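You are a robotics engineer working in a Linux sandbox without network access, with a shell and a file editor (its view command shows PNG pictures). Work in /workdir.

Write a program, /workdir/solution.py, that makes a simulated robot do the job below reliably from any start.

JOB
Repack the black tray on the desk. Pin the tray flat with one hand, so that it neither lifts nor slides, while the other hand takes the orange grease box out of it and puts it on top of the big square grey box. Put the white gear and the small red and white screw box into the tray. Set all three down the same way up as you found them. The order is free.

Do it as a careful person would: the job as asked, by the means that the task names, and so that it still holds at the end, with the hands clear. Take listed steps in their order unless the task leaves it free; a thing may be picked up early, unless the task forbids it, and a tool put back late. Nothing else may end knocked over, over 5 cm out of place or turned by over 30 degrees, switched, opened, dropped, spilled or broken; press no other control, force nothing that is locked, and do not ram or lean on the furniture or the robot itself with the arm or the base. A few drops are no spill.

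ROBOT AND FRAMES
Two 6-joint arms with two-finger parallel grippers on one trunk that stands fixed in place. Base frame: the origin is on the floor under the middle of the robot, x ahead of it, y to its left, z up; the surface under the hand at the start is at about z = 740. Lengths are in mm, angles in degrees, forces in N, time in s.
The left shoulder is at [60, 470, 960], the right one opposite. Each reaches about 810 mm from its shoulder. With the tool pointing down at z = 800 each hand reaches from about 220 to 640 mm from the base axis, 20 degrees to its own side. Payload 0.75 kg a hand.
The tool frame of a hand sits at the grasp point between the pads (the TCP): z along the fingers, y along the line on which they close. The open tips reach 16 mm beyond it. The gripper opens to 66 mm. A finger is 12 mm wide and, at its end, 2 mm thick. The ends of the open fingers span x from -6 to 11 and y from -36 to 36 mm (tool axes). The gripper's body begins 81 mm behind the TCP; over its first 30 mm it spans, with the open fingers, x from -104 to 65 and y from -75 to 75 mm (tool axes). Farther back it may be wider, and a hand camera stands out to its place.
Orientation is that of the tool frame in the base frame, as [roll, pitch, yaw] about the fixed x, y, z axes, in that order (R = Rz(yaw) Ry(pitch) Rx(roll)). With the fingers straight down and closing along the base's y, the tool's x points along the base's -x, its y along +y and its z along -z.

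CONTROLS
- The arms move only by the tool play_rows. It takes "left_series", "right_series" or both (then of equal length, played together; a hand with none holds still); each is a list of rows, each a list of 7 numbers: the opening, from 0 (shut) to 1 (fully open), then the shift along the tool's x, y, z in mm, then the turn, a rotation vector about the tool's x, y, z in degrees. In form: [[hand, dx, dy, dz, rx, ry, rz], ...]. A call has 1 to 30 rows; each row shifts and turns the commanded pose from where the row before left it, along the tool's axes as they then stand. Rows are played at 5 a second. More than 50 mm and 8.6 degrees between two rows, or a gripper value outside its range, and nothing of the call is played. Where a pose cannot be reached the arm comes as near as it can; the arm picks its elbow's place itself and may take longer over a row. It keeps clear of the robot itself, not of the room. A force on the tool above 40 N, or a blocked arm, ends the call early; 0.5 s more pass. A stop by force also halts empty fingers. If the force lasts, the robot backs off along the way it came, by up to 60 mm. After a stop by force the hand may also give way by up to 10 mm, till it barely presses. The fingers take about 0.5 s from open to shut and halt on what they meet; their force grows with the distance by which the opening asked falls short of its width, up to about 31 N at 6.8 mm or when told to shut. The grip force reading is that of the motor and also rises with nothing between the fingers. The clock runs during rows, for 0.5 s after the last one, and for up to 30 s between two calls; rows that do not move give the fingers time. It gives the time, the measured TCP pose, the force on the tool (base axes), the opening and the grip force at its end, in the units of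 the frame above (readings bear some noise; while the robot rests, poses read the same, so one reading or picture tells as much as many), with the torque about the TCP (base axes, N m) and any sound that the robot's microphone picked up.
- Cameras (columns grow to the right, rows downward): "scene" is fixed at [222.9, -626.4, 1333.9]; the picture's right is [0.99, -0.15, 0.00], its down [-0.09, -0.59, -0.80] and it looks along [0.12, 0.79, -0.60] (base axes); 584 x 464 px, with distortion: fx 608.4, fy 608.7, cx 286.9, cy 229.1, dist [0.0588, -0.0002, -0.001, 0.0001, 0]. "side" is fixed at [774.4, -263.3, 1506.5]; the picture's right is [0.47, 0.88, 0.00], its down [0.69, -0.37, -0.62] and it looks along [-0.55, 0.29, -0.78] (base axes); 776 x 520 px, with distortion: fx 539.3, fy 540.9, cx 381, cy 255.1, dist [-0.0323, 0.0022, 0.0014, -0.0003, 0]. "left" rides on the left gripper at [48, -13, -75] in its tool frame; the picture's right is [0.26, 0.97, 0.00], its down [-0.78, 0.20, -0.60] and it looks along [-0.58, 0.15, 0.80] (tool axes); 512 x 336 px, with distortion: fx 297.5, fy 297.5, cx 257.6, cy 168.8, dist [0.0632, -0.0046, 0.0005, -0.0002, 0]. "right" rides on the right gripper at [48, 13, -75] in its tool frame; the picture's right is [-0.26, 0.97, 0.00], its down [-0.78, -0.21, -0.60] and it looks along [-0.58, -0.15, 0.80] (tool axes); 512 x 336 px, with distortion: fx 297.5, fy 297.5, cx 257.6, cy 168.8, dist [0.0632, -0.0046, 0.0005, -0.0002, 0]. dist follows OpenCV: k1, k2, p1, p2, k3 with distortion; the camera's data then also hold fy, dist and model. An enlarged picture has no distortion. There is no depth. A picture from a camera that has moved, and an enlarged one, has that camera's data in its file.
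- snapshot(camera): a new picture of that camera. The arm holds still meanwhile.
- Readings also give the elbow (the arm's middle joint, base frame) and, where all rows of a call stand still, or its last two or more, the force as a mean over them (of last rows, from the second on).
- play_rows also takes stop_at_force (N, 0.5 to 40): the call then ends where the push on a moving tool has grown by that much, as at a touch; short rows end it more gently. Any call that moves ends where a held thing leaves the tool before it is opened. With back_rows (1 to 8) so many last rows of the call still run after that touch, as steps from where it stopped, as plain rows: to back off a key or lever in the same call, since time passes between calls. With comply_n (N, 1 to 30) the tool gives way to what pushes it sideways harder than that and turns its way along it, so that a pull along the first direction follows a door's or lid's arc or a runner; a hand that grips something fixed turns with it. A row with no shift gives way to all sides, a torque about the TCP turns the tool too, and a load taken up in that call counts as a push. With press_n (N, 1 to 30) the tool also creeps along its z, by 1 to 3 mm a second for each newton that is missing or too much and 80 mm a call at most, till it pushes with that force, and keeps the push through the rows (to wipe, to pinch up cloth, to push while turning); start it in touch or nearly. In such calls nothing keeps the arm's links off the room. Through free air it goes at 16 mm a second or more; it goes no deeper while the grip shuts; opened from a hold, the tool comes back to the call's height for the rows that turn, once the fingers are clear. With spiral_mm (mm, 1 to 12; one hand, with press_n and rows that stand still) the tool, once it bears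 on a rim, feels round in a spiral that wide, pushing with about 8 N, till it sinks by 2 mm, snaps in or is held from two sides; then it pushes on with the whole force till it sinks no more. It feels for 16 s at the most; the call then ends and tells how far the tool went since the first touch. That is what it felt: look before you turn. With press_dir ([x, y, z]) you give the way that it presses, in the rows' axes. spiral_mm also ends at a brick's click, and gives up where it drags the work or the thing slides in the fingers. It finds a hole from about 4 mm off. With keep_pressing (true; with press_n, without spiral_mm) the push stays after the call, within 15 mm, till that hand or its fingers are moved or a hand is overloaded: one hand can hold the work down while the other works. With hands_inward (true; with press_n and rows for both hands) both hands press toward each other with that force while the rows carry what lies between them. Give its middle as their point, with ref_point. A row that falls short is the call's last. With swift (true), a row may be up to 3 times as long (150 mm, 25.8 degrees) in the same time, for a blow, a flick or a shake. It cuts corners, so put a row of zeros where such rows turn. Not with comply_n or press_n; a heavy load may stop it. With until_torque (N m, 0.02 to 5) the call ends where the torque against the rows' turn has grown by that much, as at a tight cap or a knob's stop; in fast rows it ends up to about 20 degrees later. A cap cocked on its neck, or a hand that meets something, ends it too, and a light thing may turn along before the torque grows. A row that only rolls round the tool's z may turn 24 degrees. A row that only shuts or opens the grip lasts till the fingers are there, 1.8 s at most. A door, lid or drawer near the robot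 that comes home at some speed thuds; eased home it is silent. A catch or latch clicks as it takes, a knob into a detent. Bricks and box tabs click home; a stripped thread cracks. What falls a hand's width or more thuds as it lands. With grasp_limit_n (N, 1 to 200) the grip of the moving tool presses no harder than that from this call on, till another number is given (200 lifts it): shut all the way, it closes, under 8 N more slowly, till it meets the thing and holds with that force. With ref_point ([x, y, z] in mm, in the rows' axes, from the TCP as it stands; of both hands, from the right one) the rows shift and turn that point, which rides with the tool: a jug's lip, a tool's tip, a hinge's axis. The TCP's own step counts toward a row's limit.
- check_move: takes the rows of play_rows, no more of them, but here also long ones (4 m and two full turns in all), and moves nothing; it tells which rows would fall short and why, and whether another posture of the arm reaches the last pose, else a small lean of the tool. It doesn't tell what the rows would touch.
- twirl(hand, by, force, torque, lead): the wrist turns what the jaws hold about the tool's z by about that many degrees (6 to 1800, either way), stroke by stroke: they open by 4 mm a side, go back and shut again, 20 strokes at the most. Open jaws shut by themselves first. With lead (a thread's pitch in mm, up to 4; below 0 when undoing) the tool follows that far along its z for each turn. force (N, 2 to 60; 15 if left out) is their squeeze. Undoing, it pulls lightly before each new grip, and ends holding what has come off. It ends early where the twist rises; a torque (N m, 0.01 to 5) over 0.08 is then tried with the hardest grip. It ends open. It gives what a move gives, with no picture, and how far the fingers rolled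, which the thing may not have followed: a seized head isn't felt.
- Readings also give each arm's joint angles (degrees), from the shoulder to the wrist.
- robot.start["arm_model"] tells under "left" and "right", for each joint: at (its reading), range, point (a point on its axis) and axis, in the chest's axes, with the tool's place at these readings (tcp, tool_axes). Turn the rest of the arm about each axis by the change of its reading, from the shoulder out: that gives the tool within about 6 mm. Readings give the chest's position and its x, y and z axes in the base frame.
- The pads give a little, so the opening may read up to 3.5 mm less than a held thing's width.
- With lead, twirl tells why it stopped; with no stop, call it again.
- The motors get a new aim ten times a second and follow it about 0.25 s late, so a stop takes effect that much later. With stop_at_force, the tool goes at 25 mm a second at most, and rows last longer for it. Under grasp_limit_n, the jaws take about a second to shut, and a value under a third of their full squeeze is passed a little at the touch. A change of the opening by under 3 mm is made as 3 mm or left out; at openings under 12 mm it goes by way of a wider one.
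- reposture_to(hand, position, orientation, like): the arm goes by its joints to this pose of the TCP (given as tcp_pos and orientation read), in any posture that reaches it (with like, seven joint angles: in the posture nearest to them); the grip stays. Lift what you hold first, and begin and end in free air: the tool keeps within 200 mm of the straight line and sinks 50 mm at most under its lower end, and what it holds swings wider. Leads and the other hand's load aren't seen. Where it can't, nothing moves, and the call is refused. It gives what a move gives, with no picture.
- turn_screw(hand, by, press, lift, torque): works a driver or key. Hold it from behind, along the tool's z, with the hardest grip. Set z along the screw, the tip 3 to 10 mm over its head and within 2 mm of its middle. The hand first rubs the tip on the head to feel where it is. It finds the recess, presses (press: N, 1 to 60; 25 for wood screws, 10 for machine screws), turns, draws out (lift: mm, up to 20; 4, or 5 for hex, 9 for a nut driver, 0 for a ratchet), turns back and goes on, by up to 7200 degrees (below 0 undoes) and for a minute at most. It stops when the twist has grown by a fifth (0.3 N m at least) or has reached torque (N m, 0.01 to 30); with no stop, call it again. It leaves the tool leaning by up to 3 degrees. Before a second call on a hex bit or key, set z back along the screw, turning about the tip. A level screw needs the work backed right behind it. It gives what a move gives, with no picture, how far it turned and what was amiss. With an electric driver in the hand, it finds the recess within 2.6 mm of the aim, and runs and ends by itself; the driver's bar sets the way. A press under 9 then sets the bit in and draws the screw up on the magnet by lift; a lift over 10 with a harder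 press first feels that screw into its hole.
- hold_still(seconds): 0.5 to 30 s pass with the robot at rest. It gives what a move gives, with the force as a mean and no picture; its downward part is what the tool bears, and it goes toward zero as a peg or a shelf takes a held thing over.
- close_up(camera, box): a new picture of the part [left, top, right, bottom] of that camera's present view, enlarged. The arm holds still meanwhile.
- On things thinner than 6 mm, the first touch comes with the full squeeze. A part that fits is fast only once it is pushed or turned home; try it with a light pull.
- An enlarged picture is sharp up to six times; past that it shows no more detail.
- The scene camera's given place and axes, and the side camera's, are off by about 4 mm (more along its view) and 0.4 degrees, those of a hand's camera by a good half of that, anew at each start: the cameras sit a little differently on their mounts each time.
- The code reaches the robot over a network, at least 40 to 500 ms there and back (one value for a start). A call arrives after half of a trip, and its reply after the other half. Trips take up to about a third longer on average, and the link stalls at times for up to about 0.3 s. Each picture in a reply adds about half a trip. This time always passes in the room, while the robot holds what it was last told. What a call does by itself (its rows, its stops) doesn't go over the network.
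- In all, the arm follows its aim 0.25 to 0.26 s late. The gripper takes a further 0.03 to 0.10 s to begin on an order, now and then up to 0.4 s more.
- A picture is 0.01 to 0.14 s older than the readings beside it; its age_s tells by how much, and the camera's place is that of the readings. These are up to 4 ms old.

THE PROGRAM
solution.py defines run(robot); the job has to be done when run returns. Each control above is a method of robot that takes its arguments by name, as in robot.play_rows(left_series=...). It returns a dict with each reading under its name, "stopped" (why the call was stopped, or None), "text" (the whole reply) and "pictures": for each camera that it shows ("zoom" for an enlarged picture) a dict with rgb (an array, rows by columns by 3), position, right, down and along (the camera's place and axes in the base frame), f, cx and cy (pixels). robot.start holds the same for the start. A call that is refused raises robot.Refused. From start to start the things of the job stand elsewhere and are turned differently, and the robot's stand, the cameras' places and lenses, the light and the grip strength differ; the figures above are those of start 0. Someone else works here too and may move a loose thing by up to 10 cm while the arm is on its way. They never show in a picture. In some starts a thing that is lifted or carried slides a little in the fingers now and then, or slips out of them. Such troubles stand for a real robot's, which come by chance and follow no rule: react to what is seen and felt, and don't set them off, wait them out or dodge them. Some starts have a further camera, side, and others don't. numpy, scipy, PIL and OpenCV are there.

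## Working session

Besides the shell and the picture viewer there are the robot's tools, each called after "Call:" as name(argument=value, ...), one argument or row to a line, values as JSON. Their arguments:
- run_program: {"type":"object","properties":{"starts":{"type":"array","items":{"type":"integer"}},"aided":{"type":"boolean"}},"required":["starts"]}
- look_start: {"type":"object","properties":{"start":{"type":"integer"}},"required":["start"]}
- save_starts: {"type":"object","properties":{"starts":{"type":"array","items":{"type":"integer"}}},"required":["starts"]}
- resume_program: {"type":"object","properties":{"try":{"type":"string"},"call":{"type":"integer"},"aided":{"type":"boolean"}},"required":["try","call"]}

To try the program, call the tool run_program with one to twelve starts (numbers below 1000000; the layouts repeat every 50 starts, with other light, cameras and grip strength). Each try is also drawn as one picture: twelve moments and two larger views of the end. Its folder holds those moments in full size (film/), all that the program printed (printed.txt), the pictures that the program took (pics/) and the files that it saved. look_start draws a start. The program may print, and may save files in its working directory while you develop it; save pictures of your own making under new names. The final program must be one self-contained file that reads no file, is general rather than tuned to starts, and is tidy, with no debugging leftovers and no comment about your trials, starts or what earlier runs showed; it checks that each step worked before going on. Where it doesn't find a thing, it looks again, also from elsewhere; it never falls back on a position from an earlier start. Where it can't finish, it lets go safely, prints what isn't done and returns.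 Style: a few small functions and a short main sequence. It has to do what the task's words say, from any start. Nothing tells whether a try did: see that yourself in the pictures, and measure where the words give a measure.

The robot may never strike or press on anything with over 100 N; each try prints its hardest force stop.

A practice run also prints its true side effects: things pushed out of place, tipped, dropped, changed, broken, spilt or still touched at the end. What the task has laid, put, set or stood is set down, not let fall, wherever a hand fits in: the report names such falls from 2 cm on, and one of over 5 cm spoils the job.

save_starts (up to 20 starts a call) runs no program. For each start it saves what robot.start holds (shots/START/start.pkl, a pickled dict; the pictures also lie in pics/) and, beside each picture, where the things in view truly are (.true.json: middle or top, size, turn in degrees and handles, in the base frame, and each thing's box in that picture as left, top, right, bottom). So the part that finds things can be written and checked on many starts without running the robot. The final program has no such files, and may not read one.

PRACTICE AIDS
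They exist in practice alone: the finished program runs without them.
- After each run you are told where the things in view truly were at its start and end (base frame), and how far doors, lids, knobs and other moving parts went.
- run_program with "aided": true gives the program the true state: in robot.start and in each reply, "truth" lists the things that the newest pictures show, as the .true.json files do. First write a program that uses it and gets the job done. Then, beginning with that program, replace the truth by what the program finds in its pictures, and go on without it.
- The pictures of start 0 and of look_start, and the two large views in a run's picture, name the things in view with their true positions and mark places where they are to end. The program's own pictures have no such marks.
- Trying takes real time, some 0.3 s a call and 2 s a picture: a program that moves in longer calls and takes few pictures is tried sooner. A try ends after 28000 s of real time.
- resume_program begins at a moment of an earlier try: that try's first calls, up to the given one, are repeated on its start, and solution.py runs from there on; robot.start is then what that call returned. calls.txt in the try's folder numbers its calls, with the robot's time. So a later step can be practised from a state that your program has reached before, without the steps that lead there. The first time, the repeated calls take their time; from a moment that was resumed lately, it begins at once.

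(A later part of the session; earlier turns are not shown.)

```bash
cd /workdir; sed -n 800,1170p solution.py
```

```text
        more, pose = landing(arm, hold_on(thing, poses[k]), thing, target, obstacles, poses[k])
        yield Plan(risk[k] + more, arm, poses[k], pose, obstacles)


def carriage(option, thing, target):
    """The route from above a plan's grasp to above its landing."""
    return route(option.arm, option.grasp + LIFT * UP, option.landing + clearance(target) * UP, option.obstacles,
                 GRIPS[thing.name][0], load_of(thing, hold_on(thing, option.grasp)))


def choose(candidates, thing, target):
    """The least risky plan, once the way between its ends is counted too."""
    best = Plan(BLOCKED)
    for option in sorted(candidates, key=by_risk)[:8]:
        if option.risk + .5 < best.risk:
            option.path, extra = carriage(option, thing, target)
            option.risk += extra
            best = min(best, option, key=by_risk)
    return best


def plan(arms, thing, target, obstacles):
    return choose([option for arm in arms for option in options(arm, thing, target, obstacles)], thing, target)


def clearance(target):
    return max(target.top, DESK + 32) + HEADROOM - target.seat


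def pins(arm, tray):
    """Poses with the shut fingers slanting into the tray and resting on its rim, and how unsure each is."""
    wall, along, inset, skew, slant, spin = grid(range(4), np.linspace(-1, 1, 9), [12, 19, 26], range(-60, 61, 20), [50, 60],
                                                 range(-120, 121, 30)).T
    depth, length = np.array(tray.size)[np.array([wall, wall + 1], int) % 2] / 2
    tips = (rot('Z', 90 * wall) @ np.c_[inset - depth, along * (length - 14), tray.size[2] + 6 - inset / 3][..., None])[..., 0]
    axes = rot('ZYZ', 90 * wall + skew, 180 - slant, spin)
    poses = pose_of(tray.place(tips - TIPS * axes[..., 2]), tray.axes @ axes)
    return arm.unwound(poses), 6 * np.exp(tray.margin(tips) / 8)


def plan_pinned(taker, pinner, thing, target, tray, obstacles):
    """A pose for one arm on the tray's rim, and a plan for the other that keeps clear of it."""
    poses, risks = pins(pinner, tray)
    around = replace(thing, size=np.add(thing.size, [10, 10, 0]))
    risks += pinner.risk(poses - 10 * UP, 0, [other for other in obstacles if other.name != TRAY] + [around])
    order = np.argsort(risks)[:min(np.sum(risks < BLOCKED / 2), 400)]
    poses, risks = poses[order], risks[order] + pinner.risk(poses[order] + LIFT * UP, 0, obstacles) / 2
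    arms = [pinner.balls(pose, 0).grown(ELBOW_ROOM) for pose in poses]
    free = list(options(taker, thing, target, obstacles))
    stages = np.reshape([[way.grasp, *carriage(way, thing, target)[0][::36], way.landing] for way in free], (-1, 7, 6))
    promise = risks + [(taker.risk(stages, GRIPS[thing.name][1], [arm]).clip(0, [BLOCKED, 6, 1, 1, 1, 1, 3]).sum(1)
                        + [option.risk for option in free]).min(initial=BLOCKED * 9) for arm in arms]
    return choose([replace(option, risk=option.risk + risks[k], pin=poses[k]) for k in np.argsort(promise)[:10]
                   for option in options(taker, thing, target, obstacles + [arms[k]])], thing, target)


def vantage(arm, thing, distance, obstacles, tilts=(-10, 5, 20)):
    """A pose from which the hand's camera sees a thing between and beyond the fingers."""
    heading, tilt, far = grid(np.arange(-180, 180, 20), tilts, np.array([.8, 1, 1.25, 1.6]) * distance).T
    poses = np.c_[np.zeros((len(far), 3)), heading, 0 * tilt, tilt]
    seen = [48, 13 * arm.side, -75] + far[:, None] * [-.47, -.12 * arm.side, .87]
    poses[:, :3] = [thing.x, thing.y, thing.top] - (tool_axes(poses) @ seen[..., None])[..., 0]
    poses = arm.unwound(poses)
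    risk = arm.risk(poses, OPEN, obstacles) * 3 + effort(arm.pose(), poses) / 600 + np.abs(far / distance - 1) + tilt / 60
    return poses[risk.argmin()]


# ---------------------------------------------------------------- the job

PARKED = {'left': np.array([240., 300, 1020, -50, 0, 0]), 'right': np.array([140., -240, 1020, 60, 0, 0])}
OVERVIEWS = [('left', [260, 90, 940, 0, 0, 5]), ('left', [250, 200, 950, -20, 0, -15]), ('right', [250, -80, 950, 20, 0, -15]),
             ('left', [230, 10, 950, -20, 0, -20]), ('right', [280, -160, 980, 0, 0, 0]), ('right', [270, 20, 940, 40, 0, 5])]
TARGETS = {GREASE: GREY, SCREWS: TRAY, GEAR: TRAY}


class Cell:
    """The robot with its two arms, and what it knows of the desk."""

    def __init__(self, robot):
        self.robot, self.world = robot, World()
        self.room, self.relay = furniture(0, 0)[:2], None
        self.left, self.right = self.arms = [Arm(robot, self.world, name) for name in PARKED]
        self.fixed = [name for name in ('scene', 'side') if name in robot.start['pictures']]
        self.left.partner, self.right.partner = self.right, self.left
        self.relays = dict.fromkeys(TARGETS, 0)

    def obstacles(self, but=None, arm=None):
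        """The furniture, the things but one, and whichever arm is not this one."""
        others = [arm.partner.shape().grown(ELBOW_ROOM)] if arm else []
        return self.room + self.world.things(but) + others

    def travel(self, arm, goal, like=None):
        name, load = (arm.held.name, load_of(arm.held, arm.hold)) if arm.held else (None, ())
        path, risk = route(arm, arm.pose(), goal, self.obstacles(name, arm), arm.width, load, like)
        if risk > BLOCKED / 2:
            raise Setback(f'no clear way for the {arm.name} hand')
        arm.follow(path, 16 if arm.held else 25)

    def park(self, arm):
        if effort(arm.pose(), PARKED[arm.name]) > 60:
            self.travel(arm, PARKED[arm.name])

    def view(self, camera):
        picture = self.robot.snapshot(camera=camera)['pictures'][camera]
        for arm in self.arms:
            if arm.held:
                self.world.put(arm.held.held_at(arm.pose(), arm.hold), 10, 10, 10)
        return View(self.world, camera, picture, self.arms)


def draw_back(cell):
    """Bring both hands from wherever they start to their places above the desk's near edge."""
    for arm in cell.arms:
        pose = arm.pose()
        arm.move([np.r_[min(pose[0], 260), pose[1], max(pose[2], 1000), pose[3:]], PARKED[arm.name]])


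def views(cell):
    """Pictures of the whole desk: from the fixed cameras, then from the hands in several places."""
    yield from map(cell.view, cell.fixed)
    for name, pose in OVERVIEWS:
        arm = getattr(cell, name)
        cell.park(arm.partner)
        cell.travel(arm, np.array(pose, float))
        yield cell.view(name)
        yield cell.view('scene')


def survey(cell, names, pictures):
    """Search pictures for things until all are found. Gives those that are still missing."""
    missing = list(names)
    for view in pictures if missing else ():
        if view.camera in HANDS:
            align(view, but=missing)
        missing = [name for name in missing if not spot(cell, view, name)]
        if not missing:
            break
    return missing


def spot(cell, view, name):
    """Look for a thing where it was last seen, then round about, then all over the desk."""
    world = cell.world
    if name in world.known and any(recognise(view, world.thing(name), reach) for reach in (20 * (name == TRAY), 110)):
        return True
    if not recognise(view, replace(SHAPES[name], x=420, y=60), 330):
        return False
    if name == TRAY and not cell.relay:
        anchor = landmark(world.thing(TRAY))
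        cell.room, cell.relay = furniture(*anchor), relay(*anchor)
    return True


def find(cell, *names):
    missing = survey(cell, names, views(cell))
    if missing:
        raise Setback('cannot find the ' + ' or the '.join(missing))


def inspect(cell, arm, name):
    """Look at a thing from near by with this hand's camera; search for it if it is gone."""
    for _ in range(2):
        thing = cell.world.thing(name)
        cell.park(arm.partner)
        arm.grip(OPEN)
        cell.travel(arm, vantage(arm, thing, 200 + thing.size[0] / 2, cell.obstacles(arm=arm)))
        view = cell.view(arm.name)
        if recognise(view, thing, 130):
            align(view, but=[name])
            return
        find(cell, name)
    raise Setback(f'the {arm.name} hand cannot see the {name}')


def glance(cell, arm, name):
    """Look at a thing with the hand slanted, to learn how the readings of its wrist err."""
    cell.travel(arm, vantage(arm, cell.world.thing(name), 200, cell.obstacles(arm=arm), tilts=[35]))
    align(cell.view(arm.name))


def sight(cell, arm, name):
    """Check with the hand's camera that a thing is about where it was."""
    view, thing = cell.view(arm.name), cell.world.thing(name)
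    seen = recognise(view, thing, 0) or recognise(view, thing, 30)
    if not seen or np.linalg.norm(cell.world.thing(name).origin - thing.origin) > 20:
        raise Setback(f'the {name} is not under the {arm.name} hand')
    return cell.world.thing(name)


def take(cell, arm, thing, grasp):
    """Take the thing, correcting the grasp by what the hand's camera sees on the way down."""
    width, opening, height = GRIPS[thing.name]
    hold = thing.local_hand(grasp)
    opening, clear = min(opening + .4 * abs(hold[4]), OPEN), thing.size[2] - height + 5 + .45 * abs(hold[4])
    arm.grip(opening)
    cell.travel(arm, grasp + (LIFT + 10) * UP)
    for above in (clear + 12, clear):
        thing = sight(cell, arm, thing.name)
        grasp = arm.unwound(thing.place_hand(hold))
        arm.move(grasp + above * UP, 8)
    for _ in range(3):
        if abs((arm.pose() - grasp)[:3] @ tool_axes(grasp * [1, 1, 1, 1, 0, 0])[:, 1]) > (opening - width) / 4:
            arm.move([grasp + (clear + 14) * UP, grasp + clear * UP], 8)
    feel = 6 * (thing.name == GEAR)     # the gear is so flat that the tips first feel for the desk
    arm.sink(grasp, feel)
    if arm.pose()[2] > grasp[2] + 6:
        raise Setback(f'the fingers do not get down beside the {thing.name}')
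    if feel:
        arm.move(arm.pose() + 2 * UP)
    arm.grip(0)
    if abs(arm.width - width + 2) > 7:
        raise Setback(f'the fingers missed the {thing.name}')
    arm.held, arm.hold, arm.taken_at = thing, hold_on(thing, grasp + (arm.pose() - grasp) * UP), grasp
    arm.move(grasp + LIFT * UP, 10)


def set_down(cell, arm, pose, above):
    """Lower the held thing from so far above a pose until it stands, and let go."""
    thing = arm.held
    arm.move([pose + above * UP, pose + 16 * UP], 8)
    if arm.sink(pose, 16):
        raise Setback(f'the {thing.name} finds nothing to stand on')
    if arm.pose()[2] > pose[2] + 22:
        raise Setback(f'something is in the way of the {thing.name}')
    cell.world.put(replace(thing.held_at(pose, arm.hold), lean=0, tilt=0), 8)
    arm.move(arm.pose())
    arm.grip(GRIPS[thing.name][0] + LET_GO)
    arm.held = None
    arm.rise(LIFT + 5)


def transfer(cell, option, thing, target):
    """Carry out a plan, and see where the thing has come to stand."""
    arm, pose, name = option.arm, option.landing, thing.name
    take(cell, arm, thing, option.grasp)
    cell.travel(arm, pose + clearance(target) * UP, option.path)
    view = cell.view(arm.name)
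    if recognise(view, cell.world.thing(name), 0):
        arm.hold = cell.world.thing(name).local_hand(arm.pose())
    if target.name == GREY and (recognise(view, target, 0) or recognise(view, target, 130)):
        target = cell.world.thing(GREY)
    risk, pose = landing(arm, arm.hold, thing, target, cell.obstacles(name, arm), pose, 1 / 30)
    set_down(cell, arm, pose, clearance(target))
    recognise(cell.view(arm.name), cell.world.thing(name), 40)


def pin(cell, arm, pose):
    """Press the tray onto the desk with the shut fingers."""
    arm.grip(0)
    cell.travel(arm, pose + LIFT * UP)
    arm.move(pose + 30 * UP, 8)
    arm.move(pose + 16 * UP, 6)
    arm.press_down()
    if not -14 < arm.pose()[2] - pose[2] < 24:
        raise Setback('the fingers missed the tray')


def shift(cell, name):
    """Put a thing in or on its target with one hand; the right hand first brings it nearer if that is much easier."""
    def best(arms, target):
        return plan(arms, cell.world.thing(name), target, cell.obstacles(name))
    option = best(cell.arms, cell.world.thing(TARGETS[name]))
    nearer = option.risk > 2.8 + 4 * cell.relays[name] and best([cell.right], cell.relay).risk < min(option.risk + 1, BLOCKED)
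    arm = cell.right if nearer else option.arm or cell.left
    inspect(cell, arm, name)
    target = cell.relay if nearer else cell.world.thing(TARGETS[name])
    option = best([arm], target)
    if not option.arm:
        raise Setback(f'no way to move the {name}')
    transfer(cell, option, cell.world.thing(name), target)
    cell.relays[name] += nearer


def unpack(cell):
    """Pin the tray with the right hand while the left moves the grease box onto the grey box."""
    left, right, world = cell.left, cell.right, cell.world
    inspect(cell, left, GREY)
    inspect(cell, right, GREASE)
    glance(cell, right, GREASE)
    grease, grey, tray = map(world.thing, (GREASE, GREY, TRAY))
    option = plan_pinned(left, right, grease, grey, tray, cell.obstacles(GREASE))
    if option.arm:
        pin(cell, right, option.pin)
        transfer(cell, option, grease, grey)
        right.rise(LIFT)
    elif tray.outside(grease.origin) > 0:       # it is out already, and lies where the pinning arm would be
        shift(cell, GREASE)
    else:
        raise Setback('no room for both hands at the tray')


def deliver(cell, name):
    find(cell, *(other for other in SHAPES if other in (name, TARGETS[name], TRAY) and other not in cell.world.known))
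    if name == GREASE:
        unpack(cell)
    else:
        shift(cell, name)


def put_back(cell, arm):
    arm.rise(20)
    cell.travel(arm, arm.taken_at + LIFT * UP)
    set_down(cell, arm, arm.taken_at, LIFT)


def let_go(cell):
    """After a setback: set down what a hand still holds, and take both hands away."""
    for arm in cell.arms:
        if arm.holds() and not attempt(put_back, cell, arm) and arm.holds():
            arm.sink(arm.pose() * (1 - UP) + DESK * UP)
        if arm.held:
            below = arm.held.held_at(arm.pose(), arm.hold)
            cell.world.put(replace(SHAPES[below.name], x=below.x, y=below.y, yaw=below.yaw), 40)
            arm.held = None
        if arm.width > 10:
            arm.grip(max(arm.opening, min(arm.width + LET_GO, OPEN)))
        arm.rise(np.clip(860 - arm.pose()[2], 0, 70))
        attempt(Cell.park, cell, arm)
        arm.grip(OPEN)


def in_place(world, name):
    thing, target = world.thing(name), world.thing(TARGETS[name])
    return ({name, target.name} <= world.known and thing.axes[2, 2] > .99
            and abs(thing.foot - target.seat) < 6 and target.outside(thing.origin) < -20)


def undone(cell):
    return [name for name in TARGETS if not in_place(cell.world, name)]


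def get_ready(cell):
    missing = survey(cell, SHAPES, map(cell.view, cell.fixed))
    draw_back(cell)
    find(cell, *missing)


def take_stock(cell):
    """Take the hands away, and see where everything stands."""
    for arm in cell.arms:
        cell.park(arm)
    find(cell, *SHAPES)


def attempt(step, cell, *arguments):
    """Carry out a step, and tell whether it worked."""
    try:
        step(cell, *arguments)
    except (Setback, cell.robot.Refused) as setback:
        print(setback)
        return False
    return True


def run(robot):
    cell, setbacks = Cell(robot), dict.fromkeys(TARGETS, 0)
    attempt(get_ready, cell)
    for _ in range(18):
        if not undone(cell):
            break
        name = min(undone(cell), key=lambda name: setbacks[name] // 5)
        worked = attempt(deliver, cell, name)
        if not worked:
            setbacks[name] += 1
            attempt(let_go, cell)
        if not (worked and undone(cell)):
            attempt(take_stock, cell)
    for arm in cell.arms:
        attempt(Cell.park, cell, arm)
    for name in undone(cell):
        print(f'not done: the {name} has not been put with the {TARGETS[name]}')
```

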